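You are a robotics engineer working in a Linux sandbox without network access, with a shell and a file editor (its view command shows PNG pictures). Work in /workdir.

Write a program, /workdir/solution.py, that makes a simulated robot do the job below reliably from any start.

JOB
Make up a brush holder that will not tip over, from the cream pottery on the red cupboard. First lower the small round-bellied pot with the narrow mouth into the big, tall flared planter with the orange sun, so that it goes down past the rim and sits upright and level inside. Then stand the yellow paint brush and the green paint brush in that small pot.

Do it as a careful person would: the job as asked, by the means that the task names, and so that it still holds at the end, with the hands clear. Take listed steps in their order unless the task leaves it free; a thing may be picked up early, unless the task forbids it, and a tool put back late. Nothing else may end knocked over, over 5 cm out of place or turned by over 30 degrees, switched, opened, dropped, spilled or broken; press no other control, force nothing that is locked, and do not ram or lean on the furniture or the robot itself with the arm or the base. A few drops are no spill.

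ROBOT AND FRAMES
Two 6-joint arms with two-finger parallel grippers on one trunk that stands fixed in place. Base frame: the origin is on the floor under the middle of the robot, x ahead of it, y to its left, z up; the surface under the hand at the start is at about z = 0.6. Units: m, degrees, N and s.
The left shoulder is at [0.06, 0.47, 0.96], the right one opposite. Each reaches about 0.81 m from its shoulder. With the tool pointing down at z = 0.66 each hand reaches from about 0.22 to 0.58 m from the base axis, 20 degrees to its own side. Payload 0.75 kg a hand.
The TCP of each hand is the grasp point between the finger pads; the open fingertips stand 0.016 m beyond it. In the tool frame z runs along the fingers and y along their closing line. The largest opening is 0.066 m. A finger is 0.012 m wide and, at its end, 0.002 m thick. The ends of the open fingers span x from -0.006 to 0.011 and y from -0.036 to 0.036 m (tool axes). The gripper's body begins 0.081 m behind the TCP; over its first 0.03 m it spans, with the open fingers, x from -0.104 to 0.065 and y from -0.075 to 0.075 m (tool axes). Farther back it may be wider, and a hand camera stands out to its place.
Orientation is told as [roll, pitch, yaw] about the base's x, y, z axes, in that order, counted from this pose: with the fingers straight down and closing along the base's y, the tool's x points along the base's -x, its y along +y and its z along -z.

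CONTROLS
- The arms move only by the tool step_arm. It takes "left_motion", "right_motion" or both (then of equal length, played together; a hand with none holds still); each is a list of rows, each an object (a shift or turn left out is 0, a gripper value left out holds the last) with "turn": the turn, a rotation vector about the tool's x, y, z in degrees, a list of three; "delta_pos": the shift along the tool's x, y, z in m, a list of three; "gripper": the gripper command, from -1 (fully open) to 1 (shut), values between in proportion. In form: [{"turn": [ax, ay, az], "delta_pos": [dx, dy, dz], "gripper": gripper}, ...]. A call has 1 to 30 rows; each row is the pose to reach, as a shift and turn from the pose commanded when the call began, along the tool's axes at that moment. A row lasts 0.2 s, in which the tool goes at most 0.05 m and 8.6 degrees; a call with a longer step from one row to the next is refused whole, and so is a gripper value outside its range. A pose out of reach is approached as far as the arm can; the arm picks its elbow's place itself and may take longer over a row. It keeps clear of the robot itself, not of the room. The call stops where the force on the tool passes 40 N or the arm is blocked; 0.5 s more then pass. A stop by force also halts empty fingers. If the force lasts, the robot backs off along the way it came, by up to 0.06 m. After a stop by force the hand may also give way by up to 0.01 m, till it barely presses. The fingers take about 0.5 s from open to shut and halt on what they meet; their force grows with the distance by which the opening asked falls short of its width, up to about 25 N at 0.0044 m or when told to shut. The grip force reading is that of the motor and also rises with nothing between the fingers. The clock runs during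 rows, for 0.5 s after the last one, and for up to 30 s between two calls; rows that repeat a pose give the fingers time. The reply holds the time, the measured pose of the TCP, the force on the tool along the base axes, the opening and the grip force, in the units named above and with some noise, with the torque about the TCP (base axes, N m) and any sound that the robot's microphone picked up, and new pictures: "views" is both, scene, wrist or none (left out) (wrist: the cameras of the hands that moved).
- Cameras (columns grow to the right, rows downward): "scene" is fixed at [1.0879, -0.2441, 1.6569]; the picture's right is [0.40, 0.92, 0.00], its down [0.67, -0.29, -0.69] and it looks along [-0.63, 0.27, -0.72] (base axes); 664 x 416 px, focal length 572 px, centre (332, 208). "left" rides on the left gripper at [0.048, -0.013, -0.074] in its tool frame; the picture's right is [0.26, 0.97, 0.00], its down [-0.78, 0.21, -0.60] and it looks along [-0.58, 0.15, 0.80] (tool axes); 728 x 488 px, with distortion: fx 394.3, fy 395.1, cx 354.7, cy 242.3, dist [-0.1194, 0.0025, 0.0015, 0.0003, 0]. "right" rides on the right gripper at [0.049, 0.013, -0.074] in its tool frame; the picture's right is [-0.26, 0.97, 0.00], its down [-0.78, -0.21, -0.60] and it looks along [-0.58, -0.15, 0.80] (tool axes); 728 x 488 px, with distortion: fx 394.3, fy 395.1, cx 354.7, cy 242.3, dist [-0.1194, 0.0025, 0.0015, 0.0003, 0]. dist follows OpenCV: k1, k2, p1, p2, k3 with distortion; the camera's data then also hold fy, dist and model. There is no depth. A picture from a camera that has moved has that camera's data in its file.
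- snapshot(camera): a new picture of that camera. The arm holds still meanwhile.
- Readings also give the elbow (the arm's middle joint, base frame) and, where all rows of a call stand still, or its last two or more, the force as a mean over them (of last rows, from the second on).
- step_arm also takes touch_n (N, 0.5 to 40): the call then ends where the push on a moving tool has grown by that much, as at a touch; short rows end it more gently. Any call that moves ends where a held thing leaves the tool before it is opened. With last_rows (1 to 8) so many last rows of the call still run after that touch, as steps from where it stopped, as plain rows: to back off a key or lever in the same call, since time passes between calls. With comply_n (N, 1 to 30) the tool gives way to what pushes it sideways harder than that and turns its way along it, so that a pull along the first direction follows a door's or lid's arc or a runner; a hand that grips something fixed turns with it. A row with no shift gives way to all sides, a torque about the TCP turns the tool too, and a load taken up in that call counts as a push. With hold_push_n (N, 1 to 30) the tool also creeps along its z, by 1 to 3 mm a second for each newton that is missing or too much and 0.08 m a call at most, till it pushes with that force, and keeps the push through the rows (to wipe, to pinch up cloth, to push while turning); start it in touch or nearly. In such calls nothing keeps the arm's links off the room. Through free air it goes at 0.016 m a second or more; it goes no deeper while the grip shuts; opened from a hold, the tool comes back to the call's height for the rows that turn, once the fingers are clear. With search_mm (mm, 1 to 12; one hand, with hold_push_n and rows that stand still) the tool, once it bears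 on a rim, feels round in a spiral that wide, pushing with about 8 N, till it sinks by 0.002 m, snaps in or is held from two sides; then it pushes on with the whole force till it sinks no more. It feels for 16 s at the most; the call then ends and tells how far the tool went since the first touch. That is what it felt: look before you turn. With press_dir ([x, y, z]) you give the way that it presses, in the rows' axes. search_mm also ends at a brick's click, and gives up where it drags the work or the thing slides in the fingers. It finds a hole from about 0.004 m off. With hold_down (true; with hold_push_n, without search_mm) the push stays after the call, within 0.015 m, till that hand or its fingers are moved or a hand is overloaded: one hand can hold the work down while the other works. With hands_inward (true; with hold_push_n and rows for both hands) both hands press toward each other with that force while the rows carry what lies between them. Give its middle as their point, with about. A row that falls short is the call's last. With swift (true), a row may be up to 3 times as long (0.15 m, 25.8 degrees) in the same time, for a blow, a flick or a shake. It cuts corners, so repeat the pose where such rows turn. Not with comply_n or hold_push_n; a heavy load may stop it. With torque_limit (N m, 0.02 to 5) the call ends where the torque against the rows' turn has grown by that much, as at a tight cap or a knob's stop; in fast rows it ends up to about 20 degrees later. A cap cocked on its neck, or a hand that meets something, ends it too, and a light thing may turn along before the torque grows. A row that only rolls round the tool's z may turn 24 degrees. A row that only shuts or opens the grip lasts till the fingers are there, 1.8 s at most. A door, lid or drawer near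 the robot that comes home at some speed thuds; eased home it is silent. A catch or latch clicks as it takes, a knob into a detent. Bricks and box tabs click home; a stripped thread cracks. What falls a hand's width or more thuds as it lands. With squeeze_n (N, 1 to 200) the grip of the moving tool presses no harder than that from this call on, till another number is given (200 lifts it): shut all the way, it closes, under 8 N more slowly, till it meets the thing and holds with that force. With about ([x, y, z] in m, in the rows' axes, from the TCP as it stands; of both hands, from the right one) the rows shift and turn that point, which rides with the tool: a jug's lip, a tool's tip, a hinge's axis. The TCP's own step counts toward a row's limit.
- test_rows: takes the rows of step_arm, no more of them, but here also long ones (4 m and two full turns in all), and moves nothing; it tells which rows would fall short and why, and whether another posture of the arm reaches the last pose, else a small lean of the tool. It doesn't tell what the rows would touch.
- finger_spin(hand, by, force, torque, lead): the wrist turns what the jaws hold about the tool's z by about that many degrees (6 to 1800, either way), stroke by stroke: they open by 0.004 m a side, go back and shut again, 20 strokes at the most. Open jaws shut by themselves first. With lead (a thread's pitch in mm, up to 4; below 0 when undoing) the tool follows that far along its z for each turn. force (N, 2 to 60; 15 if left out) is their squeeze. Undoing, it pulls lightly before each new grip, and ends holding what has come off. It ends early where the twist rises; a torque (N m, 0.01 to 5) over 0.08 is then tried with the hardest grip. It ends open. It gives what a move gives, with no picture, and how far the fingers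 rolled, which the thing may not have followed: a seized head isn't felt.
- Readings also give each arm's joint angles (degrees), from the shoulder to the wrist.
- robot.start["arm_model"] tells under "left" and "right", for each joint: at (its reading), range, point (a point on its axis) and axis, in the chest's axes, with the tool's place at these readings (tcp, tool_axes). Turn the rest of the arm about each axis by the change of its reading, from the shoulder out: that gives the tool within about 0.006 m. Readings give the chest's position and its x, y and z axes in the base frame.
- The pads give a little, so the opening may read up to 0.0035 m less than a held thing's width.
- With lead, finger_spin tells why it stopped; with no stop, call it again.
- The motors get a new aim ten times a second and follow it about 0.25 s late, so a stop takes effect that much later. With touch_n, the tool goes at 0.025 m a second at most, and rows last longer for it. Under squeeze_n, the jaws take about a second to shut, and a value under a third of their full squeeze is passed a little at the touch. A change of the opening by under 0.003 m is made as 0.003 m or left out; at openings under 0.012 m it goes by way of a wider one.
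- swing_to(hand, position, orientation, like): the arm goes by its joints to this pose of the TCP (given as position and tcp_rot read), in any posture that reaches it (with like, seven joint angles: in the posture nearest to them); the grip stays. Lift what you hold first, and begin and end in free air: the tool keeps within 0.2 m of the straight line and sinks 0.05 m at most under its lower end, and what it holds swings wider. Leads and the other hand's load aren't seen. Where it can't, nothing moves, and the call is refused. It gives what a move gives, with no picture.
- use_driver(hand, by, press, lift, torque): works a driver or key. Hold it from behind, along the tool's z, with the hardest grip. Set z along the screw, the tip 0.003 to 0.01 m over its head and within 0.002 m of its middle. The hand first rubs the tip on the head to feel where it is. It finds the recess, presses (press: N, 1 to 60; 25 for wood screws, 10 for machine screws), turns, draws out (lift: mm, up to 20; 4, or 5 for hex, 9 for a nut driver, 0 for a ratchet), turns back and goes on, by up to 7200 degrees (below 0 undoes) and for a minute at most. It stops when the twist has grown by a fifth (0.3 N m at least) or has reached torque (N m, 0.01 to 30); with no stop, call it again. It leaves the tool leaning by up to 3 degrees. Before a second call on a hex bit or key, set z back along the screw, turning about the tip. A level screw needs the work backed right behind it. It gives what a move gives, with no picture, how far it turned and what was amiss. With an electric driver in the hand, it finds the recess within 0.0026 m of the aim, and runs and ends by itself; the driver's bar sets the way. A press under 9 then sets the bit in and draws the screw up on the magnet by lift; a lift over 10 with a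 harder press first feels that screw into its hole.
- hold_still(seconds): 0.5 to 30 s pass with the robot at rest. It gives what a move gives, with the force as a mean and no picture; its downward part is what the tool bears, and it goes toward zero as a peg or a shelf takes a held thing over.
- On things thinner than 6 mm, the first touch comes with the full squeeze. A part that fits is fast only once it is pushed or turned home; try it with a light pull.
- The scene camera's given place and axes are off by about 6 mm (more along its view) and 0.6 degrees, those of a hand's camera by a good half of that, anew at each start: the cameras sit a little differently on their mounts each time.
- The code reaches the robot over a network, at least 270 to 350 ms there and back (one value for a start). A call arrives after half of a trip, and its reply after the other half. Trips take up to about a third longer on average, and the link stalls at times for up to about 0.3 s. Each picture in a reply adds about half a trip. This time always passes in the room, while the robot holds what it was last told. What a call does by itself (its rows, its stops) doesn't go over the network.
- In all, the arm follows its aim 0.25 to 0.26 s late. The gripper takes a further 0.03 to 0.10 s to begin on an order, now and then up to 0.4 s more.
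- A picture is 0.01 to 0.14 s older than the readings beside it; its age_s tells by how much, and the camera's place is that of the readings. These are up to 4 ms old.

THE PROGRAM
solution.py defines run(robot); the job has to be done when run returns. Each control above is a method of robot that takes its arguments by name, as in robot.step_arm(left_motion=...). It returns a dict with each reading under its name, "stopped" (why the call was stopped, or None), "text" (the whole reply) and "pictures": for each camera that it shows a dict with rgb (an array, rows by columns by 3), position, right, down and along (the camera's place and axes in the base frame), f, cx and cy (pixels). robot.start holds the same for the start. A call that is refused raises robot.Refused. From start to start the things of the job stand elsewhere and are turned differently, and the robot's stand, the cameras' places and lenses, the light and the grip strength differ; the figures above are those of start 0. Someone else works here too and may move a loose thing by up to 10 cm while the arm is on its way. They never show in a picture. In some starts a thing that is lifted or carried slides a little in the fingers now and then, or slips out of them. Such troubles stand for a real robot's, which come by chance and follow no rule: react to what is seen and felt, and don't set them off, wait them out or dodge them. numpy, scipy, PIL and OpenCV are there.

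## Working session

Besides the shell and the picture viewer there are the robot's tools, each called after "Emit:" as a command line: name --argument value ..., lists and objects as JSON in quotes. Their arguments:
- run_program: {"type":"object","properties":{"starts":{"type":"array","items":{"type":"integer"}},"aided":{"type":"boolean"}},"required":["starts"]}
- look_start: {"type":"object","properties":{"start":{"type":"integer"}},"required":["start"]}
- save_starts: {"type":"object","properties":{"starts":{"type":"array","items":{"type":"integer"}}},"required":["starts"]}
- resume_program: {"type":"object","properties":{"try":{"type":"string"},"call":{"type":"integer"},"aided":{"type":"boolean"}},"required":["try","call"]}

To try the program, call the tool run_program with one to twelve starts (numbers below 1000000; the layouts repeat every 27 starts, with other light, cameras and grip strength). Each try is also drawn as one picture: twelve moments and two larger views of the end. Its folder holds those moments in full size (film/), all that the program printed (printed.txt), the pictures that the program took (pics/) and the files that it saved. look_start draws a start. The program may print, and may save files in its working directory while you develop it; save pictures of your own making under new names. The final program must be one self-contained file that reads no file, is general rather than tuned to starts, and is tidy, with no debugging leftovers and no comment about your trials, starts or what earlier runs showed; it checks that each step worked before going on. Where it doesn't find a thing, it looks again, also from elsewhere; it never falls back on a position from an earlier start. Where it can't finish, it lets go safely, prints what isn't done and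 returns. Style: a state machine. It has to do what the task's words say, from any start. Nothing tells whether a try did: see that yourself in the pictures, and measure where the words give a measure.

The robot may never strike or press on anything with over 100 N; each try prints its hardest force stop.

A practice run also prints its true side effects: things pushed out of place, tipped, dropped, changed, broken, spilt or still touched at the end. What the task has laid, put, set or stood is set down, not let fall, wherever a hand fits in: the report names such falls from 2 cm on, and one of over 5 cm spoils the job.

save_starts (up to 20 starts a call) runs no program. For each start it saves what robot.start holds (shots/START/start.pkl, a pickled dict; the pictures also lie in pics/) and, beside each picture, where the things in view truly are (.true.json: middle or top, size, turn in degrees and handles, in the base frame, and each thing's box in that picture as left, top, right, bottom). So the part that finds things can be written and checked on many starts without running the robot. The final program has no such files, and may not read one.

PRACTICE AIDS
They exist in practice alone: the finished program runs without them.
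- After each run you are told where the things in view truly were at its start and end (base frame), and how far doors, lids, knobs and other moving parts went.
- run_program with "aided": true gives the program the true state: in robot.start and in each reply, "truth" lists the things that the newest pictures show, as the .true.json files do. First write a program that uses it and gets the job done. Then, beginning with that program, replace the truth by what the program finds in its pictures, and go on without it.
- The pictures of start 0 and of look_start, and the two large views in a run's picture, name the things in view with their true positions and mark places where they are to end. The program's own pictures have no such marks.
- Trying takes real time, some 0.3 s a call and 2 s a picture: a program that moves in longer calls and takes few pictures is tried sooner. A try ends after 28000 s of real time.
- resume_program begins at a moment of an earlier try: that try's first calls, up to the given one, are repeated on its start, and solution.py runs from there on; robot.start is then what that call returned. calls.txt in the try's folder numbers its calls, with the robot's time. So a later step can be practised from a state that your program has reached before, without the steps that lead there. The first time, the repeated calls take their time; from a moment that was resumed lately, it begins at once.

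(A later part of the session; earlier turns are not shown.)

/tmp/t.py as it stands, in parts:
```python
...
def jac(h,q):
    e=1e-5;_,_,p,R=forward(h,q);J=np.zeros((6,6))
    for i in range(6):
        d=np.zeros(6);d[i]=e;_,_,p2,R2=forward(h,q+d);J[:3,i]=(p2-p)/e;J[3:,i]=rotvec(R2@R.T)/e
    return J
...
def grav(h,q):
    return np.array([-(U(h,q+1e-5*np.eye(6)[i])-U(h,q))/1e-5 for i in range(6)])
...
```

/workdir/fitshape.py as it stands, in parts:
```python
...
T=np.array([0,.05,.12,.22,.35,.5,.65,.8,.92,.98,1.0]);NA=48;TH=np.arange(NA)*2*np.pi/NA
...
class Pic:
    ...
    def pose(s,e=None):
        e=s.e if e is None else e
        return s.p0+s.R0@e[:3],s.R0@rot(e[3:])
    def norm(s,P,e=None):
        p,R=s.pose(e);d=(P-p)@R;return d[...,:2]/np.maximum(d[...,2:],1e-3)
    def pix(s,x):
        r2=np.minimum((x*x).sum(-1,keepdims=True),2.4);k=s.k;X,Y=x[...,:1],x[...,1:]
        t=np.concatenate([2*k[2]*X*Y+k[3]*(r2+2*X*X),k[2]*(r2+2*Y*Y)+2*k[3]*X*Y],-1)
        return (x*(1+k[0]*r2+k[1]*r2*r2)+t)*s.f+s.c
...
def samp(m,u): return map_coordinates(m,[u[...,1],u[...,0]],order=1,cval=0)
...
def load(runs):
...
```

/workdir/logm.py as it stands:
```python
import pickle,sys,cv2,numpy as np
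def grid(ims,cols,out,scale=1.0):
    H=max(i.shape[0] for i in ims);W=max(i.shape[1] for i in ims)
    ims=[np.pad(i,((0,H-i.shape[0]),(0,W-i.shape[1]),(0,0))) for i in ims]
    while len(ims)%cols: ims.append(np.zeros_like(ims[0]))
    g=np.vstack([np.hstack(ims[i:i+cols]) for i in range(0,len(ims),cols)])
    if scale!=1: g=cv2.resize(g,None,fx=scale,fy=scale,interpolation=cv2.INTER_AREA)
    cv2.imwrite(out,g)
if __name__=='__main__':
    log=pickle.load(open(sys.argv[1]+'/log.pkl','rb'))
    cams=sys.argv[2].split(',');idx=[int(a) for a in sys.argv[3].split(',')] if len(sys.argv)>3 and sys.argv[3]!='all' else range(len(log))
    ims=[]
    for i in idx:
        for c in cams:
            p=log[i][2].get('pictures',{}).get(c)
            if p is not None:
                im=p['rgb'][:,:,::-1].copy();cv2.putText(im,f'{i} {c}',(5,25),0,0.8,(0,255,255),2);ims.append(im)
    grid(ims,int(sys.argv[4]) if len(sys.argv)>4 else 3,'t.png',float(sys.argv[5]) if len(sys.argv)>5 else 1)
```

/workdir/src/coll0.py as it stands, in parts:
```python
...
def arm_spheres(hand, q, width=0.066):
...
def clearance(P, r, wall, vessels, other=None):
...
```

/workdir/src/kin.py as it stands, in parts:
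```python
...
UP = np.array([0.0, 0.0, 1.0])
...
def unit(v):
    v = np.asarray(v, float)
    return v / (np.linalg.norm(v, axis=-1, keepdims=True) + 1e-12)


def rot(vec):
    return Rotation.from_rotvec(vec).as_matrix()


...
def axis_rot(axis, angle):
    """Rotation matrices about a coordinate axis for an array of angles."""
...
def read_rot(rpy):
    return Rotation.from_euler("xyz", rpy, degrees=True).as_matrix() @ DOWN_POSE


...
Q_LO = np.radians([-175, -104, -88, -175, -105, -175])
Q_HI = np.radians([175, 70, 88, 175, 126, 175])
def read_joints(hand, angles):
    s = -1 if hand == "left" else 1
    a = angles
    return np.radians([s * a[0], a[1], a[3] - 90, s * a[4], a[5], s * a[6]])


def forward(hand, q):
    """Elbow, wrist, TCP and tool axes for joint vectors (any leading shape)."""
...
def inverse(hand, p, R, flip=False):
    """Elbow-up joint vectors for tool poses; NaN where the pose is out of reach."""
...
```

View /workdir/t.png

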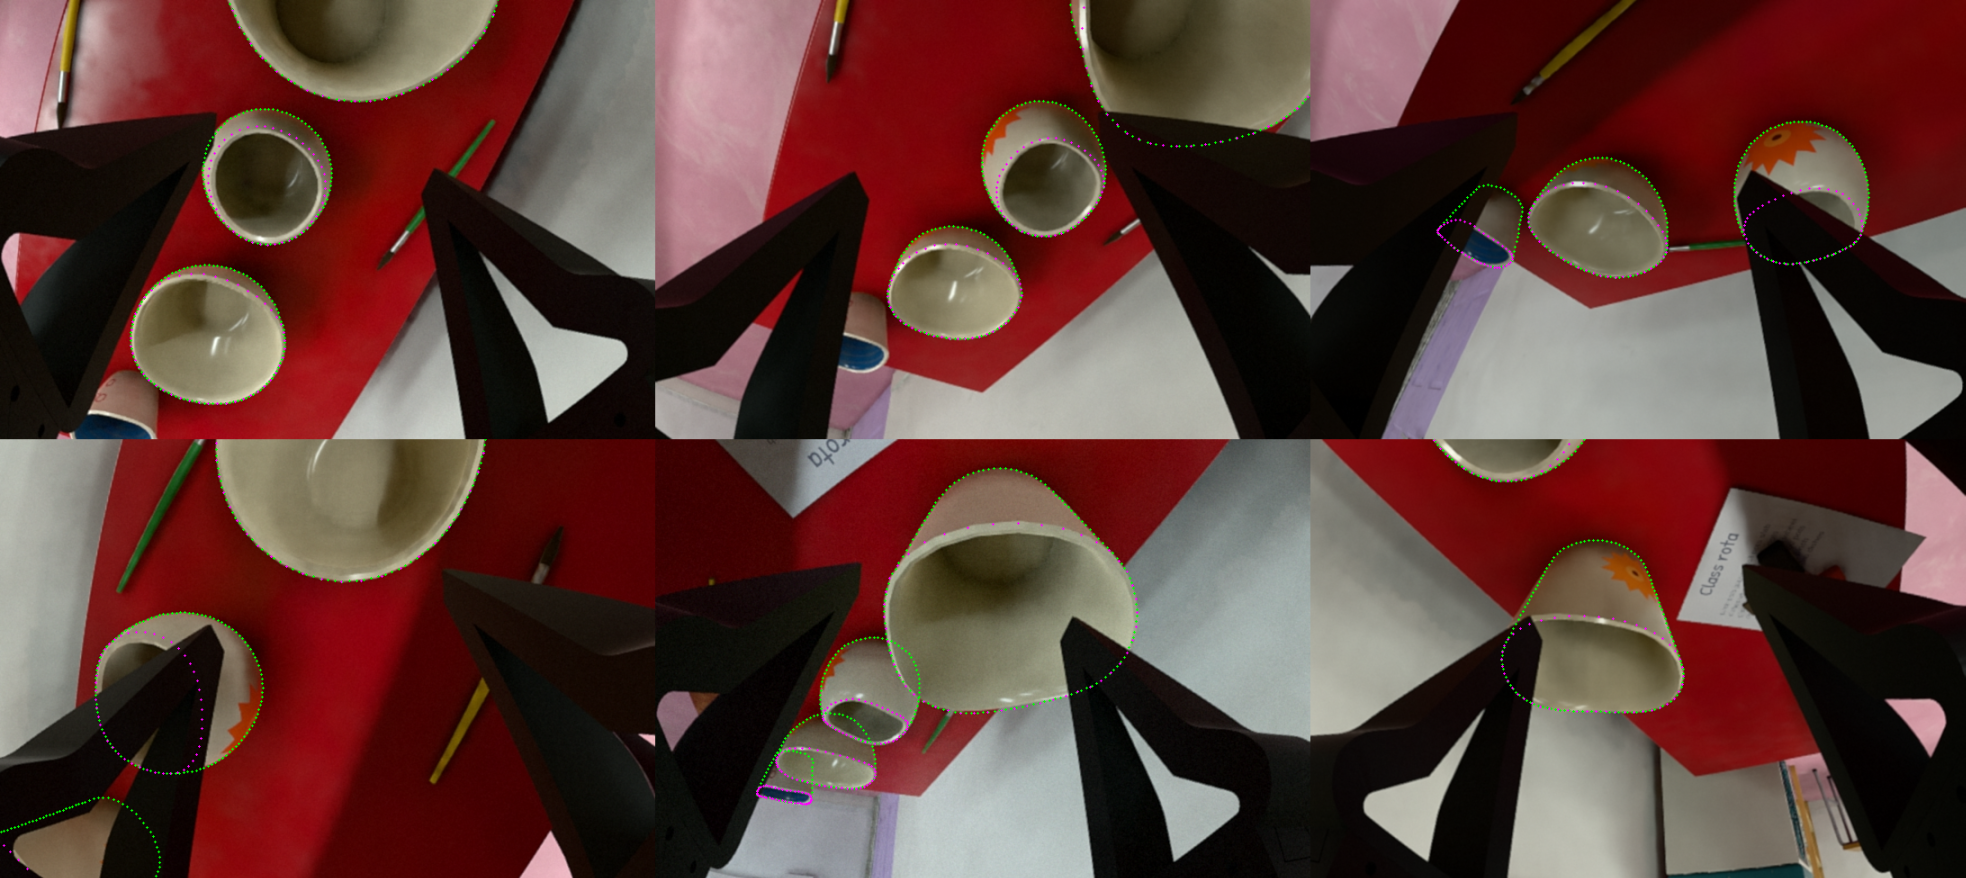

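```bash
cd /workdir; cat > /tmp/t2.py <<'E'
import sys;sys.path.insert(0,'/workdir');sys.path.insert(0,'/workdir/src')
from fitshape import *
exec(open('/tmp/t.py').read().split('img=np.full')[0].split('precision=2)')[1])
SH,res=pickle.load(open('shape.pkl','rb'));pics={(p.tag,p.kind):p for p in load(['003_start0','004_start7','004_start3'])}
S=np.array([e for t,k,e,c,q,o in res if k=='scene']);print('scene err sd mm/deg',S[:,:3].std(0)*1e3,np.degrees(S[:,3:].std(0)),'mean',S[:,:3].mean(0)*1e3,np.degrees(S[:,3:].mean(0)))
for run in('003_start0','004_start7','004_start3'):
  for h in('left','right'):
    D=[]
    for t,k,e,c,qq,o in res:
        if k==h and t[0]==run and qq[0]>90:
            p=pics[t,k];p.e=e;q=read_joints(h,p.extra[h+'_joint angles']);_,_,tp,R=forward(h,q)
            pc,Rc=p.pose();dR=Rc@p.R0.T
            J=jac(h,q);sk=lambda v:np.array([[0,-v[2],v[1]],[v[2],0,-v[0]],[-v[1],v[0],0]])
            # world twist at the TCP -> camera-frame error
            A=np.zeros((6,6));A[:3,:3]=p.R0.T;A[:3,3:]=-p.R0.T@sk(p.p0-tp);A[3:,3:]=p.R0.T
            tw=np.linalg.solve(A,e);Bt=np.zeros((6,6));Bt[:3,:3]=R;Bt[3:,3:]=R
            D.append((e,c,A@J,A@Bt,grav(h,q),tw,R,q,qq))
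    print(run,h,len(D))
    if run=='004_start7' and h=='left':
      for e,c,AJ,AT,g,tw,R,q,qq in D:print('   ',tw[:3]*1e3,np.degrees(tw[3:]),'tool',R.T@tw[:3]*1e3,np.degrees(R.T@tw[3:]),'joint',np.degrees(np.linalg.solve(AJ,e)),qq[0])
    for name,mk,pr in[('tool',lambda d:d[3],np.r_[[.01]*3,[.08]*3]),('joint+mount',lambda d:np.c_[d[2],np.eye(6)],np.r_[[.02]*3,[.05]*3,[.003]*3,[.006]*3]),('joint+mount+sag',lambda d:np.c_[d[2],np.eye(6),d[2][:,1:5]*d[4][1:5]],np.r_[[.02]*3,[.05]*3,[.003]*3,[.006]*3,.002,.004,.1,.1])]:
        H=np.diag(1/pr**2);g=0
        for d in D:
            W=np.linalg.inv(d[1]+np.diag(np.r_[[.001]*3,[.004]*3]**2));M=mk(d);H=H+M.T@W@M;g=g+M.T@W@d[0]
        x=np.linalg.solve(H,g);r=np.array([d[0]-mk(d)@x for d in D])
        print('  ',name,np.degrees(x[:6]) if name!='tool' else np.r_[x[:3]*1e3,np.degrees(x[3:])],np.r_[x[6:9]*1e3,np.degrees(x[9:])],'res',r[:,:3].std(0)*1e3,np.degrees(r[:,3:].std(0)))
E
python3 /tmp/t2.py
```

```text
scene err sd mm/deg [2.26 2.14 6.1 ] [0.37 0.32 0.27] mean [-0.18  1.63  8.08] [-0.08 -0.09 -0.04]
003_start0 left 10
   tool [-1.06  0.7  -2.56 -0.11  1.65 -9.2 ] [] res [1.64 3.18 0.88] [0.38 0.7  0.51]
   joint+mount [ 0.64  0.21 -0.8  -0.6   1.72 -8.37] [-2.07  2.9   1.47  0.51  0.35  0.15] res [0.67 1.91 0.84] [0.27 0.12 0.08]
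   joint+mount+sag [ 0.63  0.79 -0.66 -0.57  1.6  -8.37] [-1.8   3.15  0.53  0.51  0.32  0.12 -0.05 -0.04  0.57 -0.36] res [0.59 1.78 0.78] [0.29 0.12 0.08]
003_start0 right 7
   tool [-5.21 -1.21 10.08  0.81 -0.52 -0.73] [] res [1.22 0.83 0.57] [0.34 0.52 0.43]
   joint+mount [ 0.42  0.33  0.88 -0.99 -1.52 -0.24] [-1.75  2.33  5.14 -0.05 -0.09 -0.04] res [1.45 0.61 0.57] [0.11 0.23 0.07]
   joint+mount+sag [ 0.43  0.48  0.56 -1.03 -1.52 -0.23] [-1.78  2.55  4.78 -0.02 -0.06 -0.02 -0.02  0.12 -0.06 -2.24] res [1.42 0.65 0.47] [0.11 0.23 0.06]
004_start7 left 15
    [ 3.77 -8.63 -3.68] [-0.79 -3.37 -4.11] tool [-3.84 -8.65  3.55] [ 0.73 -3.41  4.08] joint [-1.2  -0.15  0.93  1.91 -3.72  2.52] 105
    [-5.85 -9.4   1.96] [-1.23 -3.96 -3.93] tool [10.79  2.89  1.32] [2.4  1.46 4.97] joint [-1.42 -0.2   0.89  2.43 -3.5   1.68] 179
    [-2.38 -7.19 -3.29] [-1.56 -4.73 -2.66] tool [ 4.44 -3.01  6.28] [ 2.72 -1.88  4.58] joint [-1.36 -0.83  2.19  1.95 -4.6   2.86] 197
    [ -2.69 -12.92  -3.57] [-2.37 -3.22 -4.83] tool [-11.12  -7.3    3.13] [-2.26 -3.47  4.71] joint [-1.69 -0.22  1.26  1.96 -4.81  1.85] 133
    [ -0.89 -11.79  -3.03] [-1.71 -2.2  -4.53] tool [-11.44   3.92   1.66] [-3.22 -0.67  4.18] joint [-1.19 -0.3   1.12  1.02 -3.81  2.65] 163
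    [-2.32 -9.23 -3.21] [-2.1  -4.6  -3.31] tool [ 0.8  -8.28  5.62] [ 1.15 -3.78  4.58] joint [-1.49 -0.98  2.52  2.09 -5.33  2.59] 196
    [-7.19 -9.28 -1.5 ] [-1.52 -5.38 -3.65] tool [11.2  -0.35  3.83] [ 4.14 -1.07  5.13] joint [-1.96 -0.94  3.1   4.09 -5.9   0.54] 194
    [ -2.86 -13.39  -2.22] [-0.98 -3.99 -4.93] tool [-12.47   3.64   4.87] [-3.44 -0.54  5.39] joint [-1.77  0.36  1.21  0.58 -5.14  3.24] 114
    [  3.48 -13.67  -5.48] [-0.81  0.43 -5.19] tool [-13.73   6.18  -1.54] [-2.82 -2.09  3.94] joint [-0.84  0.44 -0.    0.59 -3.29  2.93] 115
    [  1.26 -11.28  -1.94] [-0.55 -3.69 -5.32] tool [-10.44  -4.18   2.5 ] [-2.46 -3.    5.21] joint [-1.98 -0.2   1.61  2.55 -5.    0.98] 127
    [ 1.49 -9.89 -5.8 ] [-1.77 -1.9  -4.77] tool [ -4.87 -10.32   1.89] [ 0.71 -3.9   3.71] joint [-1.15 -0.37  1.51  1.61 -4.34  2.16] 97
    [ -3.24 -11.46   0.1 ] [-2.15 -4.38 -3.8 ] tool [-6.96 -9.05  3.4 ] [-1.25 -3.44  4.98] joint [-1.7  -0.22  0.85  2.06 -4.45  1.91] 144
    [ 1.2  -7.45 -5.67] [-1.25 -4.01 -1.6 ] tool [ 0.67 -5.12  7.9 ] [ 2.25 -1.44  3.62] joint [-0.94 -0.2   1.07  1.75 -3.33  2.96] 194
    [ 1.   -6.55 -1.43] [ 0.48 -4.61 -3.51] tool [ 2.99 -4.76  3.8 ] [ 1.95 -2.31  4.96] joint [-1.56 -0.02  0.79  2.44 -3.98  1.53] 98
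    [-0.09 -9.76 -6.39] [-2.12 -3.34 -3.6 ] tool [-9.62 -0.76  6.55] [-2.8  -1.8   4.18] joint [-1.26 -0.31  1.32  1.15 -4.29  2.94] 154
   tool [-5.6  -2.81  1.01  0.13 -1.33  4.33] [] res [5.99 6.05 4.52] [1.6  1.92 1.5 ]
   joint+mount [-1.33 -0.53  0.98  1.59 -3.31  2.44] [-0.36 -0.1   3.6  -0.36 -0.2  -0.11] res [2.22 1.51 1.08] [0.27 0.46 0.32]
   joint+mount+sag [-1.36 -0.14  0.64  1.6  -3.3   2.4 ] [-0.2  -0.12  3.73 -0.38 -0.18 -0.09 -0.05  0.11  0.89 -0.8 ] res [2.28 1.48 1.08] [0.26 0.42 0.25]
004_start7 right 15
   tool [ 0.96 -2.2   7.73  0.22  0.94 -0.88] [] res [1.92 3.87 1.58] [1.52 0.85 0.74]
   joint+mount [-0.    1.09 -1.63 -0.73  1.93 -0.33] [-2.01 -4.71  3.97  0.17 -0.19 -0.12] res [1.26 2.91 1.23] [0.61 0.27 0.46]
   joint+mount+sag [-0.01  1.8  -1.74 -0.72  1.9  -0.38] [-2.01 -4.28  3.36  0.14 -0.19 -0.12 -0.07  0.01 -0.41 -0.04] res [1.25 2.79 1.22] [0.59 0.28 0.47]
004_start3 left 13
   tool [ 8.61 -0.94 -8.47  0.72 -0.73 -3.43] [] res [2.56 2.66 3.09] [1.13 1.08 0.7 ]
   joint+mount [ 0.57 -0.48  1.14 -2.12 -1.4  -1.95] [  1.68  -0.08 -12.01   0.06   0.18   0.08] res [2.23 2.55 1.59] [0.48 0.47 0.25]
   joint+mount+sag [ 0.51 -0.64  0.65 -1.95 -1.4  -2.08] [  1.79  -0.33 -11.82   0.15   0.16   0.06   0.     0.18   0.67  -1.23] res [2.12 2.32 1.52] [0.45 0.46 0.19]
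004_start3 right 11
   tool [ 5.8  -0.58 -3.52  0.55 -0.19 -3.34] [] res [5.58 4.88 1.88] [0.91 1.11 0.29]
   joint+mount [ 0.26  0.4  -0.62 -0.1   0.62 -2.94] [-2.22 -1.56 -6.21 -0.3  -0.17 -0.15] res [5.22 3.81 1.45] [0.93 1.18 0.21]
   joint+mount+sag [ 0.26  0.73 -0.84 -0.07  0.64 -2.94] [-2.26 -1.4  -6.23 -0.33 -0.17 -0.15 -0.04  0.07  0.5   0.28] res [5.19 3.83 1.34] [0.9  1.18 0.23]
```

```bash
cd /workdir
cat > /tmp/t3.py <<'E'
import sys;sys.path.insert(0,'/workdir');sys.path.insert(0,'/workdir/src')
from kin import *
exec(open('src/coll0.py').read())
import json,itertools
def ok(h,p,R,wall,ves,width,skip=0,m=0.008):
    best=np.zeros(len(p),bool)
    for flip in(False,True):
        q=inverse(h,p,R,flip);g=np.all(q>Q_LO+0.08,1)&np.all(q<Q_HI-0.06,1)&(q[:,2]>np.radians(-56))
        i=np.where(g)[0]
        if len(i):
            P,r=arm_spheres(h,q[i],width);k=np.ones(len(r),bool);k[[0,1,12,13]]=False;k[[2,7,14,19]]=False
            best[i[clearance(P[:,k],r[k],wall,ves)>m]]=True
    return best
for s in range(27):
    th=[]
    for c in('scene','left','right'): th+=json.load(open(f'shots/{s}/pics/000_{c}.true.json'))['things']
    T={t['name']:t for t in th if 'centre' in t};B=[t for t in th if t['name']=='paint brush'][:2]
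    ang=np.radians(T['key bunch']['yaw']+70);n=np.array([np.cos(ang),np.sin(ang)]);wall=np.r_[n,n@T['sun bowl']['centre'][:2]+0.199]
    V=lambda ks:[(*T[k]['centre'][:2],T[k]['size'][0]/2,T[k]['size'][2]) for k in ks if k in T]
    ves=V(['sun planter','sun bowl','doodled cup']);pl=np.array(T['sun planter']['centre'][:2]);pot=np.array(T['sun pinch pot']['centre'][:2])
    out=f'{s:2d} wallgap pl {wall[2]-n@pl:.3f} '
    for h in('left','right'):
        G=list(itertools.product(np.arange(0,360,15),(1,-1),(-20,-10,0,10,20)));R=[];off=[]
        for az,sg,pi in G:
            e=np.array([np.cos(np.radians(az)),np.sin(np.radians(az)),0]);z=-UP*np.cos(.33)+e*np.sin(.33);y=sg*(e*np.cos(.33)+UP*np.sin(.33))
            R.append(np.c_[np.cross(y,z),y,z]@axis_rot(1,np.radians(pi)));off.append(e*0.039+[0,0,.673])
        R=np.array(R);off=np.array(off)
        a=ok(h,off+np.r_[pot,0],R,wall,ves,0.03);b=ok(h,off+np.r_[pl,.007],R,wall,ves[1:],0.02)&ok(h,off+np.r_[pl,.135],R,wall,ves[1:],0.02)
        out+=f'| pot {h[0]} {a.sum():3d}/{b.sum():3d} '
    for t in B:
        b=-np.array([np.cos(np.radians(t['yaw'])),np.sin(np.radians(t['yaw'])),0]);g=np.array(t['centre'])-0.04*b
        out+=f'|| gap {wall[2]-n@g[:2]:.3f}'
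        for h in('left','right'):
            good=[];anyp=0
            for sg,a in itertools.product((1,-1),(0,10,20,30,38)):
                R=[]
                for ro in(-30,-20,-10,0,10,20,30):
                    z=-UP*np.cos(np.radians(a))+b*np.sin(np.radians(a));y=sg*np.cross(b,UP);R.append(rot(b*np.radians(ro))@np.c_[np.cross(y,z),y,z])
                R=np.array(R);pk=ok(h,g-0.009*R[:,:,2],R,wall,ves,0.03);anyp+=pk.sum()
                if not pk.any():continue
                bt=R[0].T@b;R=[];P=[]
                for az,le in itertools.product(np.arange(0,360,15),(0,10,20)):
                    e=np.array([np.cos(np.radians(az)),np.sin(np.radians(az)),0]);d=-UP*np.cos(np.radians(le))+e*np.sin(np.radians(le));w=e*np.cos(np.radians(le))+UP*np.sin(np.radians(le))
                    z=w*np.cos(np.radians(a))+d*np.sin(np.radians(a));y=sg*np.cross(d,-w);R.append(np.c_[np.cross(y,z),y,z]);P.append(np.r_[pl,.615]+0.012*le/20*e-0.13*d-0.009*z)
                R=np.array(R);P=np.array(P);ins=ok(h,P,R,wall,ves,0.02)&ok(h,P+[0,0,.11],R,wall,ves,0.02)
                if ins.any():good.append((sg,a,min(abs(np.array((-30,-20,-10,0,10,20,30))[pk])),ins.sum()))
            out+=f' {h[0]}:{anyp:2d}/{len(good):2d}'+(f' ro{min(x[2] for x in good):2d}' if good else '     ')
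    print(out)
E
python3 /tmp/t3.py
```

```text
 0 wallgap pl 0.201 | pot l  75/240 | pot r   0/  0 || gap 0.385 l: 0/ 0      r:30/ 2 ro10|| gap 0.052 l: 0/ 0      r: 0/ 0     
 1 wallgap pl 0.101 | pot l 232/175 | pot r   0/  0 || gap 0.344 l: 4/ 0      r:10/ 0     || gap 0.089 l: 1/ 0      r: 0/ 0     
 2 wallgap pl 0.175 | pot l 176/240 | pot r   0/  0 || gap 0.387 l: 0/ 0      r:26/ 0     || gap 0.049 l: 2/ 0      r: 0/ 0     
 3 wallgap pl 0.114 | pot l   0/  0 | pot r 232/ 56 || gap 0.345 l: 0/ 0      r:16/ 4 ro 0|| gap 0.060 l: 0/ 0      r:10/ 4 ro20
 4 wallgap pl 0.175 | pot l  86/240 | pot r   0/  0 || gap 0.377 l: 0/ 0      r:26/ 0     || gap 0.050 l: 0/ 0      r: 0/ 0     
 5 wallgap pl 0.113 | pot l   0/ 10 | pot r 240/  0 || gap 0.319 l: 0/ 0      r:12/ 4 ro 0|| gap 0.081 l: 0/ 0      r:10/ 4 ro10
 6 wallgap pl 0.072 | pot l  20/ 66 | pot r   0/  0 || gap 0.343 l: 0/ 0      r:16/ 0     || gap 0.093 l: 0/ 0      r: 0/ 0     
 7 wallgap pl 0.073 | pot l   0/ 49 | pot r 172/  0 || gap 0.320 l: 0/ 0      r: 4/ 0     || gap 0.078 l: 0/ 0      r: 0/ 0     
 8 wallgap pl 0.072 | pot l   0/  0 | pot r 118/  0 || gap 0.371 l: 0/ 0      r:26/ 0     || gap 0.018 l: 0/ 0      r: 0/ 0     Traceback (most recent call last):
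  File "/tmp/t3.py", line 18, in <module>
    ang=np.radians(T['key bunch']['yaw']+70);n=np.array([np.cos(ang),np.sin(ang)]);wall=np.r_[n,n@T['sun bowl']['centre'][:2]+0.199]
                                                                                                  ~^^^^^^^^^^^^
KeyError: 'sun bowl'
```

```bash
cd /workdir
cat > /tmp/t4.py <<'E'
import sys;sys.path.insert(0,'/workdir');sys.path.insert(0,'/workdir/src')
from fitshape import *
from logm import grid
SH,res=pickle.load(open('shape.pkl','rb'));E={t[0]:e for t,k,e,c,q,o in res if k=='scene'}
ims=[]
for s,box in[(3,(60,0,330,200)),(11,(380,0,650,200)),(4,(394,0,664,200)),(9,(60,0,330,200)),(13,(300,0,570,200)),(5,(100,0,370,200))]:
    d=pickle.load(open(f'shots/{s}/start.pkl','rb'));p=Pic(d['pictures']['scene'],{},'scene',0);p.e=E[s]
    T_={t['name']:t for t in json.load(open(f'shots/{s}/pics/000_scene.true.json'))['things'] if 'centre' in t}
    ang=np.radians(T_['key bunch']['yaw']+70);n=np.array([np.cos(ang),np.sin(ang),0]);t=np.cross(UP,n);b=n@T_['key bunch']['centre']+0.283
    k=2.5;im=cv2.resize((255*(p.rgb[box[1]:box[3],box[0]:box[2],::-1]/255.)**.6).astype('u1'),None,fx=k,fy=k,interpolation=cv2.INTER_CUBIC)
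    def dots(P,col):
        for u in (p.pix(p.norm(P))-box[:2]+.5)*k-.5:
            if abs(u).max()<3000:cv2.circle(im,(int(round(u[0])),int(round(u[1]))),1,col,-1)
    S=np.arange(-1.6,1.6,0.02)[:,None]
    dots(n*b+S*t+UP*.6,(0,255,0));dots(n*(b-.4)+S*t+UP*.6,(0,255,0));dots(n*b+S*t+UP*1.021,(0,255,255));dots(n*(b+.02)+S*t,(255,0,0));dots(n*(b+.05)+S*t,(0,0,255))
    S=np.arange(-.6,.6,.02)[:,None];dots(np.array([.17,0,.833])+S*[0,1,0],(255,255,0));dots(np.array([.17,0,.783])+S*[0,1,0],(255,0,255))
    ims.append(im)
grid(ims,3,'t.png',0.95)
E
python3 /tmp/t4.py
```

```text
(no output)
```

View /workdir/t.png

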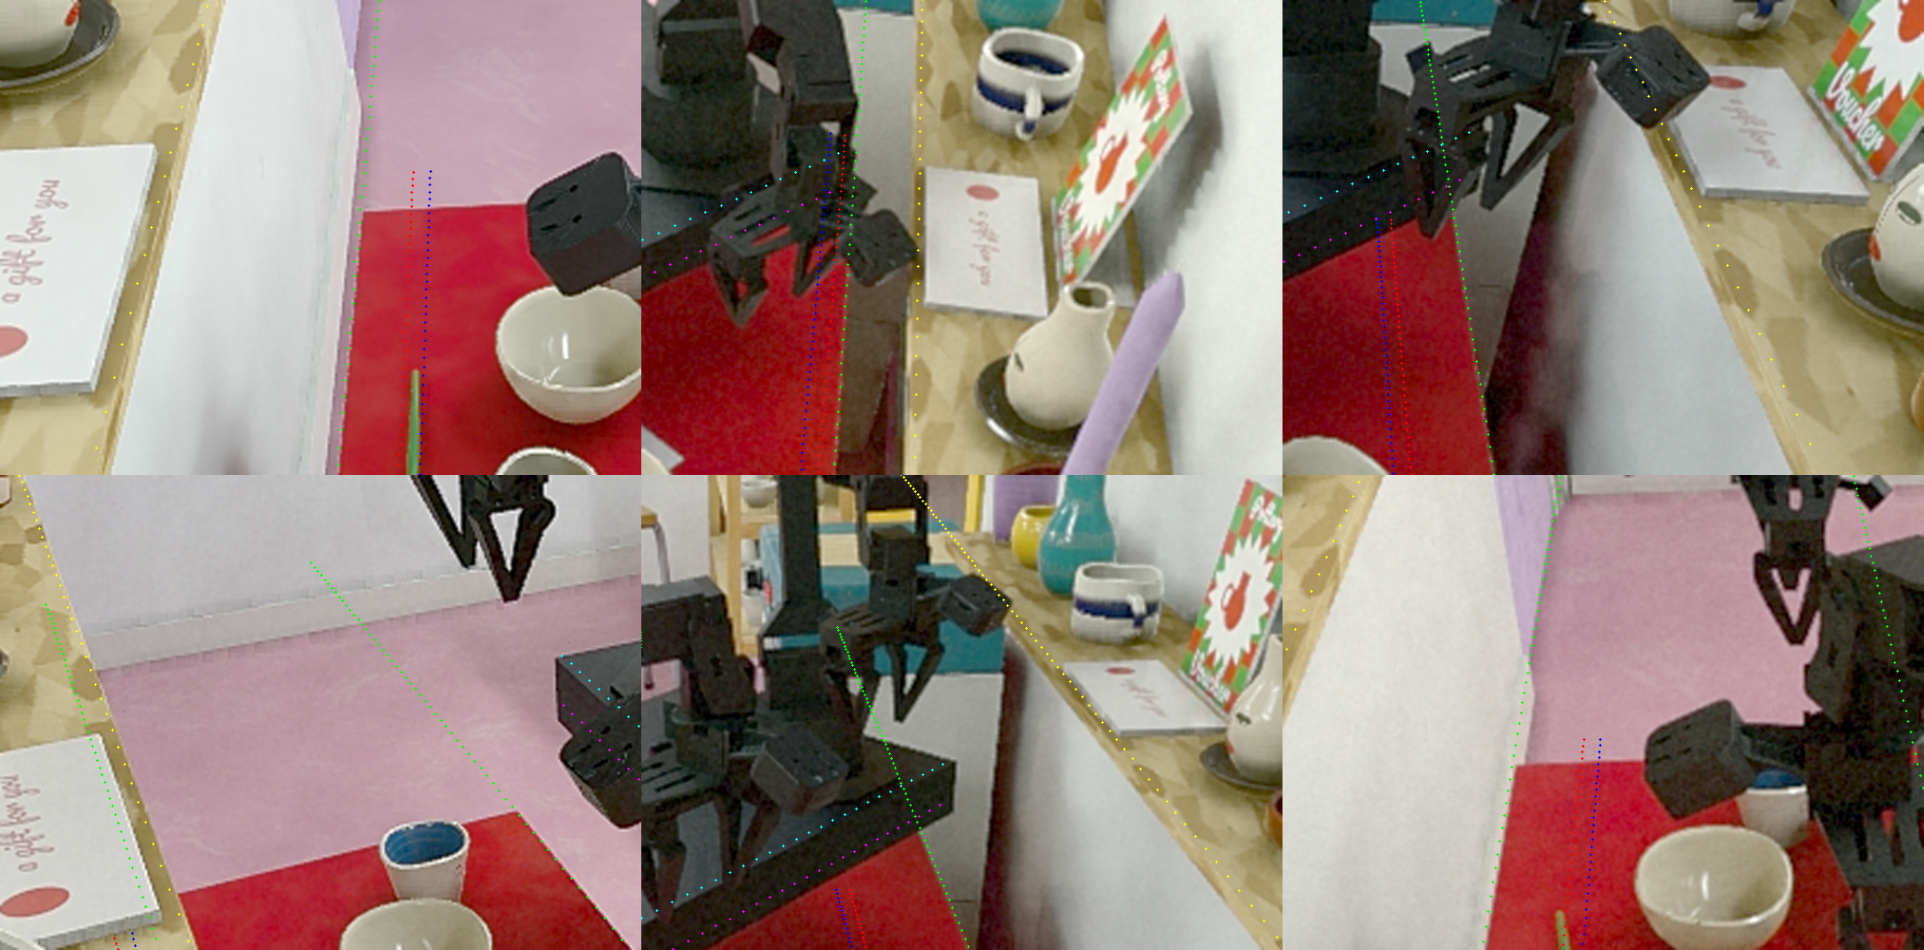

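```bash
cd /workdir; cat > /tmp/t5.py <<'E'
import sys;sys.path.insert(0,'/workdir');sys.path.insert(0,'/workdir/src')
from fitshape import *
SH,res=pickle.load(open('shape.pkl','rb'));E={t[0]:e for t,k,e,c,q,o in res if k=='scene'}
def hit(s,u,z):
    d=pickle.load(open(f'shots/{s}/start.pkl','rb'));p=Pic(d['pictures']['scene'],{},'scene',0);p.e=E[s]
    T_={t['name']:t for t in json.load(open(f'shots/{s}/pics/000_scene.true.json'))['things'] if 'centre' in t}
    ang=np.radians(T_['key bunch']['yaw']+70);n=np.array([np.cos(ang),np.sin(ang),0]);b=n@T_['key bunch']['centre']+0.283
    o,R=p.pose();r=R@np.r_[(np.array(u)-p.c)/p.f,1];P=o+r*(z-o[2])/r[2];print(s,z,np.round(P,3).tolist(),'behind back edge %.3f'%(n@P-b))
k=2.375
hit(3,(60+348/k,250/k),0);hit(3,(60+332/k,440/k),0);hit(5,(100+(1533-1283)/k,(720-475)/k),0)
hit(11,(380+(1135-641)/k,280/k),1.021);hit(11,(380+(1165-641)/k,420/k),1.021)
hit(13,(300+(955-641)/k,(762-475)/k),0.833);hit(13,(300+(955-641)/k,(812-475)/k),0.775)
hit(3,(60+160/k,285/k),1.0);hit(3,(60+160/k,285/k),0.99)
E
python3 /tmp/t5.py
cat > src/explore3.py <<'E'

import pickle
def run(robot):
    log = [("start", {}, robot.start)]
    for g in (-0.5, 0, 0.5, 0.75, 1, -1):
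        rows = [{"gripper": g}] * 3
        o = robot.step_arm(left_motion=rows, right_motion=rows, views="wrist")
        log.append(("g", g, o))
        print(g, o["clock"], o["left_grip_width"], o["right_grip_width"], o["left_grip_force"])
    pickle.dump(log, open("log.pkl", "wb"))
E
cat src/kin.py src/explore3.py > solution.py
```

```text
3 0 [0.727, -1.388, 0.0] behind back edge 0.149
3 0 [0.724, -0.955, 0.0] behind back edge 0.146
5 0 [0.723, -1.668, 0.0] behind back edge 0.145
11 1.021 [0.597, 0.449, 1.021] behind back edge 0.162
11 1.021 [0.706, 0.349, 1.021] behind back edge 0.169
13 0.833 [0.179, 0.594, 0.833] behind back edge -0.032
13 0.775 [0.187, 0.59, 0.775] behind back edge -0.028
3 1.0 [0.577, -0.083, 1.0] behind back edge -0.001
3 0.99 [0.581, -0.096, 0.99] behind back edge 0.003
```

Emit:
run_program --starts '[8]'

```text
start 8: the program ran to its end; ended at 12 s after 6 calls; force stops 0; side effects: none; picture: runs/005_start8/film.png
truly, at the start (base frame, m): sun pinch pot middle [0.473, -0.11, 0.641], turned -175.0 degrees; sun planter top [0.556, 0.073, 0.607], turned 175.0 degrees; paint brush middle [0.259, -0.198, 0.604], turned 93.0 degrees; sun cup top [0.473, -0.11, 0.607], turned -175.0 degrees; paint brush middle [0.59, -0.205, 0.604], turned -60.0 degrees; envelope pack middle [0.678, 0.072, 1.024], turned -90.0 degrees; sun planter middle [0.556, 0.073, 0.657], turned 175.0 degrees; candle holder middle [0.715, -0.225, 1.039], turned -90.0 degrees; saucer middle [0.715, -0.109, 1.03], turned -98.0 degrees; sun bowl middle [0.429, -0.256, 0.636], turned -110.0 degrees; card holder middle [0.711, -0.343, 1.072], turned -90.0 degrees; terracotta cup middle [0.675, -0.458, 1.054], turned -98.0 degrees; cream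 bud vase middle [0.715, -0.109, 1.078], turned -98.0 degrees; candle middle [0.715, -0.225, 1.135], turned -90.0 degrees; key bunch middle [0.345, 0.186, 0.61], turned -70.0 degrees; voucher stand middle [0.761, 0.077, 1.105], turned -90.0 degrees
truly, at the end (base frame, m): sun pinch pot middle [0.473, -0.11, 0.641], turned -175.0 degrees; sun planter top [0.556, 0.073, 0.607], turned 175.0 degrees; paint brush middle [0.259, -0.198, 0.604], turned 93.0 degrees; sun cup top [0.473, -0.11, 0.607], turned -175.0 degrees; paint brush middle [0.59, -0.205, 0.604], turned -60.0 degrees; envelope pack middle [0.678, 0.072, 1.024], turned -90.0 degrees; sun planter middle [0.556, 0.073, 0.657], turned 175.0 degrees; candle holder middle [0.715, -0.225, 1.039], turned -90.0 degrees; saucer middle [0.715, -0.109, 1.03], turned -98.0 degrees; sun bowl middle [0.429, -0.256, 0.636], turned -110.0 degrees; card holder middle [0.711, -0.343, 1.072], turned -90.0 degrees; terracotta cup middle [0.675, -0.458, 1.054], turned -98.0 degrees; cream bud vase middle [0.715, -0.109, 1.078], turned -98.0 degrees; candle middle [0.715, -0.225, 1.135], turned -90.0 degrees; key bunch middle [0.345, 0.186, 0.61], turned -70.0 degrees; voucher stand middle [0.761, 0.077, 1.105], turned -90.0 degrees
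-0.5 1.5 0.0499 0.0499 0.1
0 3.4 0.033 0.033 0.0
0.5 5.3 0.0169 0.0169 0.1
0.75 7.2 0.0079 0.0079 0.0
1 9.2 0.0 0.0 18.0
-1 11.3 0.066 0.0657 0.2
```

```bash
cd /workdir
python3 - <<'E'
import pickle,cv2,numpy as np
from logm import grid
log=pickle.load(open('runs/005_start8/log.pkl','rb'))
ims=[]
for h in('left','right'):
    for i in(0,2,4):
        im=log[i][2]['pictures'][h]['rgb'][:,:,::-1];ims.append((255*(im/255.)**.5).astype('u1'))
grid(ims,3,'t.png',0.9)
E
```

```text
(no output)
```

View /workdir/t.png

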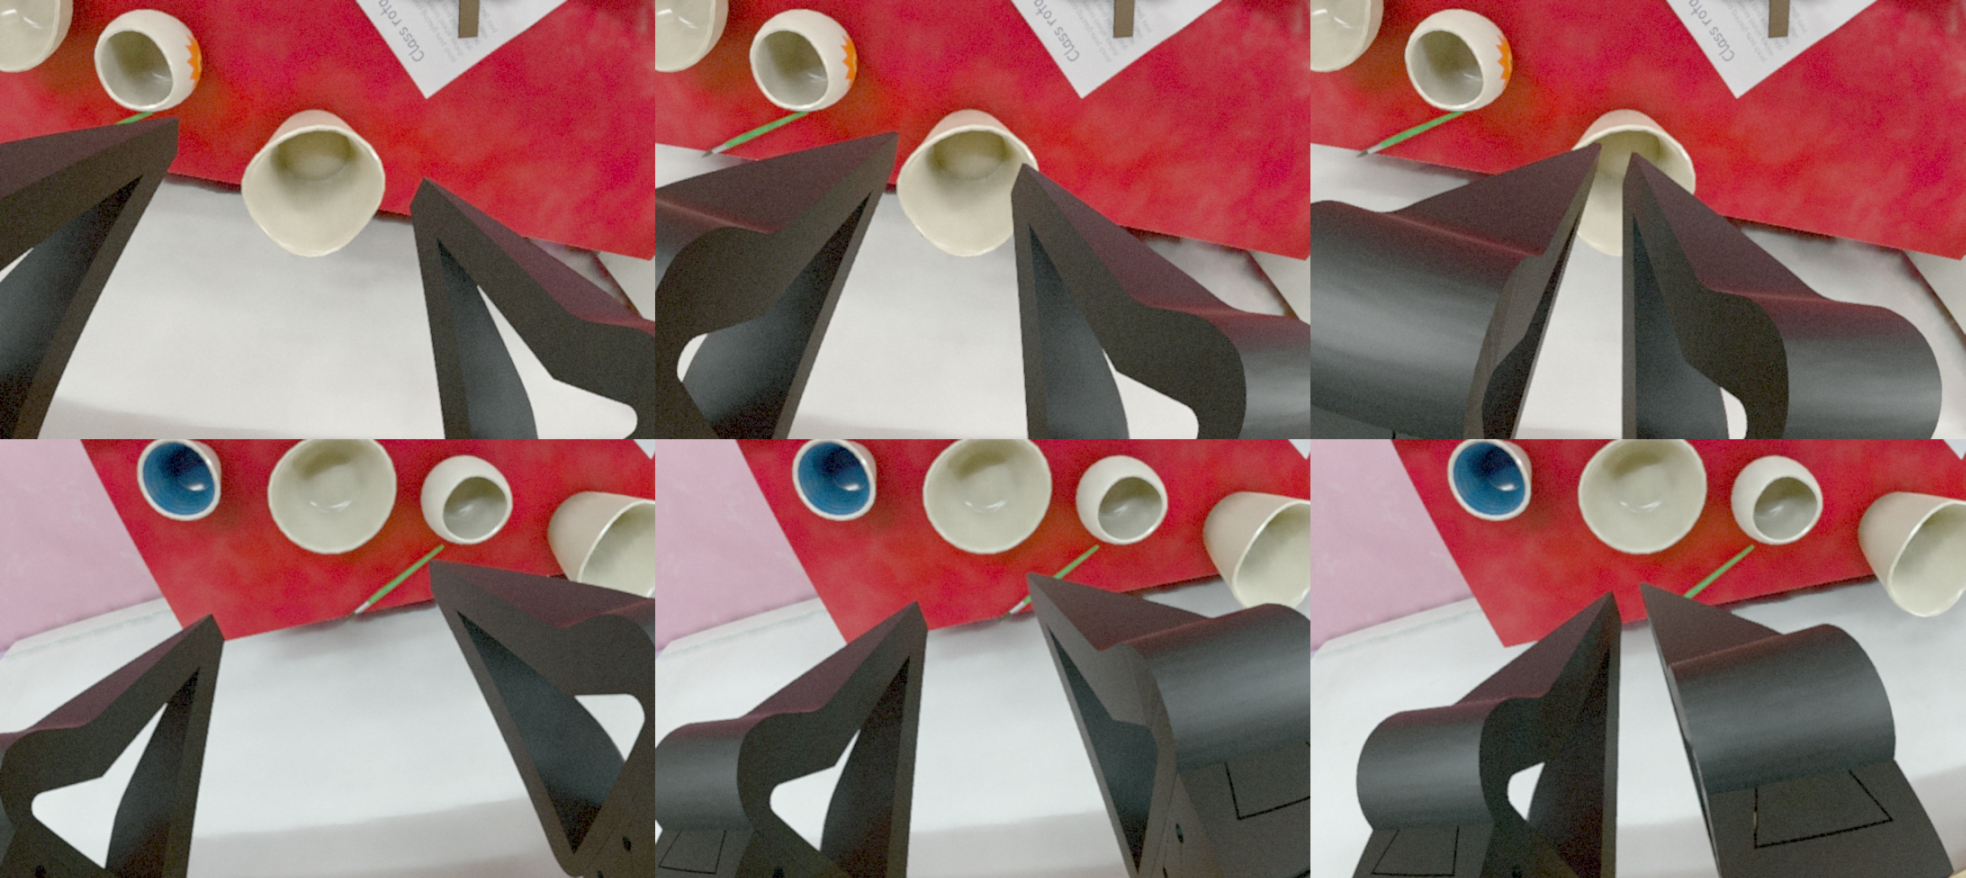

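```bash
cd /workdir; cat > fitfinger.py <<'E'
import sys;sys.path.insert(0,'/workdir');sys.path.insert(0,'/workdir/src')
from fitshape import *
from logm import grid
# per finger (side s): tip +x corner, tip -x corner, end of outer edge, end of inner edge ; y relative to pad plane, outward positive
F0=np.array([[[.007,.001,.016],[-.005,0,.016],[.019,.010,-.014],[-.018,0,-.014]]]*2)
def pts(F,width):
    X=[];D=[]
    for k,s in enumerate((-1,1)):
        P=F[k].copy();P[:,1]=s*(P[:,1]+width/2)
        for a,b,t in((2,0,np.linspace(.35,.95,10)),(0,1,np.linspace(.25,.75,5)),(1,3,np.linspace(.08,.95,12))):
            X.append(P[a]+t[:,None]*(P[b]-P[a]));D.append(np.tile(P[b]-P[a],(len(t),1)))
    return np.vstack(X),np.vstack(D)
def mk(d,h,tag):
    c=dict(d['pictures'][h]);R=read_rot(d[h+'_tcp_rot'])
    c['position']=R.T@(c['position']-d[h+'_position'])
    for k in('right','down','along'):c[k]=R.T@c[k]
    p=Pic(c,{},h,tag);p.w=d[h+'_grip_width'];p.m=np.sqrt(cv2.GaussianBlur(p.rgb.astype('f4'),(0,0),.8).max(2));return p
def normals(p,F,e=None):
    X,D=pts(F,p.w);u=p.pix(p.norm(X,e));t=unit(p.pix(p.norm(X+.01*D,e))-u);n=np.c_[t[:,1],-t[:,0]];n[27:]*=-1;return u,n
def meas(p,F,L):
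    u,n=normals(p,F);s=np.arange(-L-2,L+2.1,.5);g=samp(p.m,u[:,None]+s[None,:,None]*n[:,None]);gr=g[:,6:]-g[:,:-6];sc=gr*(g[:,:-6]<8)
    j=sc.argmax(1);I=np.arange(len(j));ok=(sc[I,j]>1)&(j>0)&(j<sc.shape[1]-1)
    return u+s[j+3][:,None]*n,n,ok
def res(p,F,m,e): return (((p.pix(p.norm(pts(F,p.w)[0],e))-m[0])*m[1]).sum(1))[m[2]]
G=[]
for s in range(40):
    d=pickle.load(open(f'shots/{s}/start.pkl','rb'))
    for h in('left','right'):
        if s!=8:G.append([mk(d,h,s)])
log=pickle.load(open('runs/005_start8/log.pkl','rb'))
for h in('left','right'):G.append([mk(log[i][2],h,8) for i in(0,1,2)])
F=F0.copy()
for g in G:
    p=g[0];u,n=normals(p,F);X=pts(F,p.w)[0];best=-1e9
    for z in np.arange(-.016,.0161,.002):
      for x in np.arange(-.006,.0061,.001):
        E=np.arange(-.006,.0061,.001);d=(X-p.p0)@p.R0-np.c_[0*E+x,E,0*E+z][:,None];U=p.pix(d[...,:2]/d[...,2:])
        sc=np.clip(samp(p.m,U+5*n)-samp(p.m,U-5*n),-2,3).sum(1)-(x*x+E*E)/.004**2
        if sc.max()>best:best=sc.max();e=np.r_[x,E[sc.argmax()],z,0,0,0]
    for p in g:p.e=e
PR=1/np.r_[.002,.002,.005,[.004]*3]**2
for L in(14,12,10,8,6,4,3,3,3):
    H=np.zeros((24,24));gg=np.zeros(24);keep=[];al=[]
    for g in G:
        e=g[0].e;M=[meas(p,F,L) for p in g];f=lambda F,e:np.concatenate([res(p,F,m,e) for p,m in zip(g,M)]);r=f(F,e)
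        Je=np.stack([(f(F,e+1e-6*d)-r)/1e-6 for d in np.eye(6)],1);Js=np.stack([(f(F+1e-6*d.reshape(F.shape),e)-r)/1e-6 for d in np.eye(24)],1)
        w=1/(1+(r/(L/4))**2);A=Je.T@(Je*w[:,None])+np.diag(PR);B=Je.T@(Js*w[:,None]);ge=Je.T@(w*r)+PR*e;Ai=np.linalg.inv(A)
        H+=Js.T@(Js*w[:,None])-B.T@Ai@B;gg+=Js.T@(w*r)-B.T@Ai@ge;keep.append((g,Ai,B,ge));al.append(r)
    P=1/np.array([[[.002,.001,.002],[.002,.0005,.002],[.005,.005,1e-4],[.005,.001,1e-4]]]*2).ravel()**2
    d=-np.linalg.solve(H+np.diag(P),gg+P*(F-F0).ravel());F=F+d.reshape(F.shape)
    for g,Ai,B,ge in keep:
        e=g[0].e-Ai@(ge+B@d)
        for p in g:p.e=e
    print(L,sum(map(len,al)),np.median(abs(np.concatenate(al))))
print(F*1000);E=np.array([g[0].e for g in G]);print(E.mean(0)*1e3,E.std(0)*1e3)
for g in G:
    if g[0].tag in(0,7,3):print(g[0].tag,g[0].kind,g[0].e*1e3,g[0].p0*1e3)
ims=[]
for g in G[:8]+G[-1:]:
    p=g[-1];im=(255*(p.rgb[:,:,::-1]/255.)**.5).astype('u1')
    for u in normals(p,F)[0]:cv2.circle(im,(int(round(u[0])),int(round(u[1]))),1,(0,255,0),-1)
    ims.append(im[90:330,100:630])
grid(ims,3,'t.png',1)
E
python3 fitfinger.py
```

```text
14 3627 3.9999999999936215
12 4444 3.4999999999936358
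10 4465 0.49999999999899447
8 4452 0.0
6 4436 0.0
4 4434 0.0
3 4430 0.0
3 4428 0.0
3 4430 0.0
[[[  7.51   0.48  18.22]
  [ -2.22   0.01  16.95]
  [ 13.64  15.89 -14.  ]
  [-13.05   2.88 -14.  ]]

 [[  7.74   0.34  17.81]
  [ -2.01  -0.1   16.69]
  [ 13.87  15.38 -14.  ]
  [-12.7    2.84 -14.  ]]]
[ 0.06  0.19  0.1   0.14  0.02 -0.01] [2.33 1.95 4.73 1.2  1.5  3.69]
0 left [-1.84  3.66 -2.88  0.5   0.68 -3.14] [ 49.59 -12.77 -73.25]
0 right [-1.13  0.08  7.73 -1.14 -0.16 -1.32] [ 48.76  13.51 -73.59]
3 left [  3.32   0.11 -13.35   1.02   3.44 -10.26] [ 44.78 -12.54 -69.17]
3 right [-1.47  0.18 -9.16 -0.7  -2.5   0.91] [ 47.86  11.93 -71.89]
7 left [  3.5    5.67 -10.3   -3.23   2.31   2.78] [ 49.21 -13.82 -73.22]
7 right [-1.88 -2.91  2.09  1.07 -0.94 -3.26] [ 48.92  12.8  -73.14]
```

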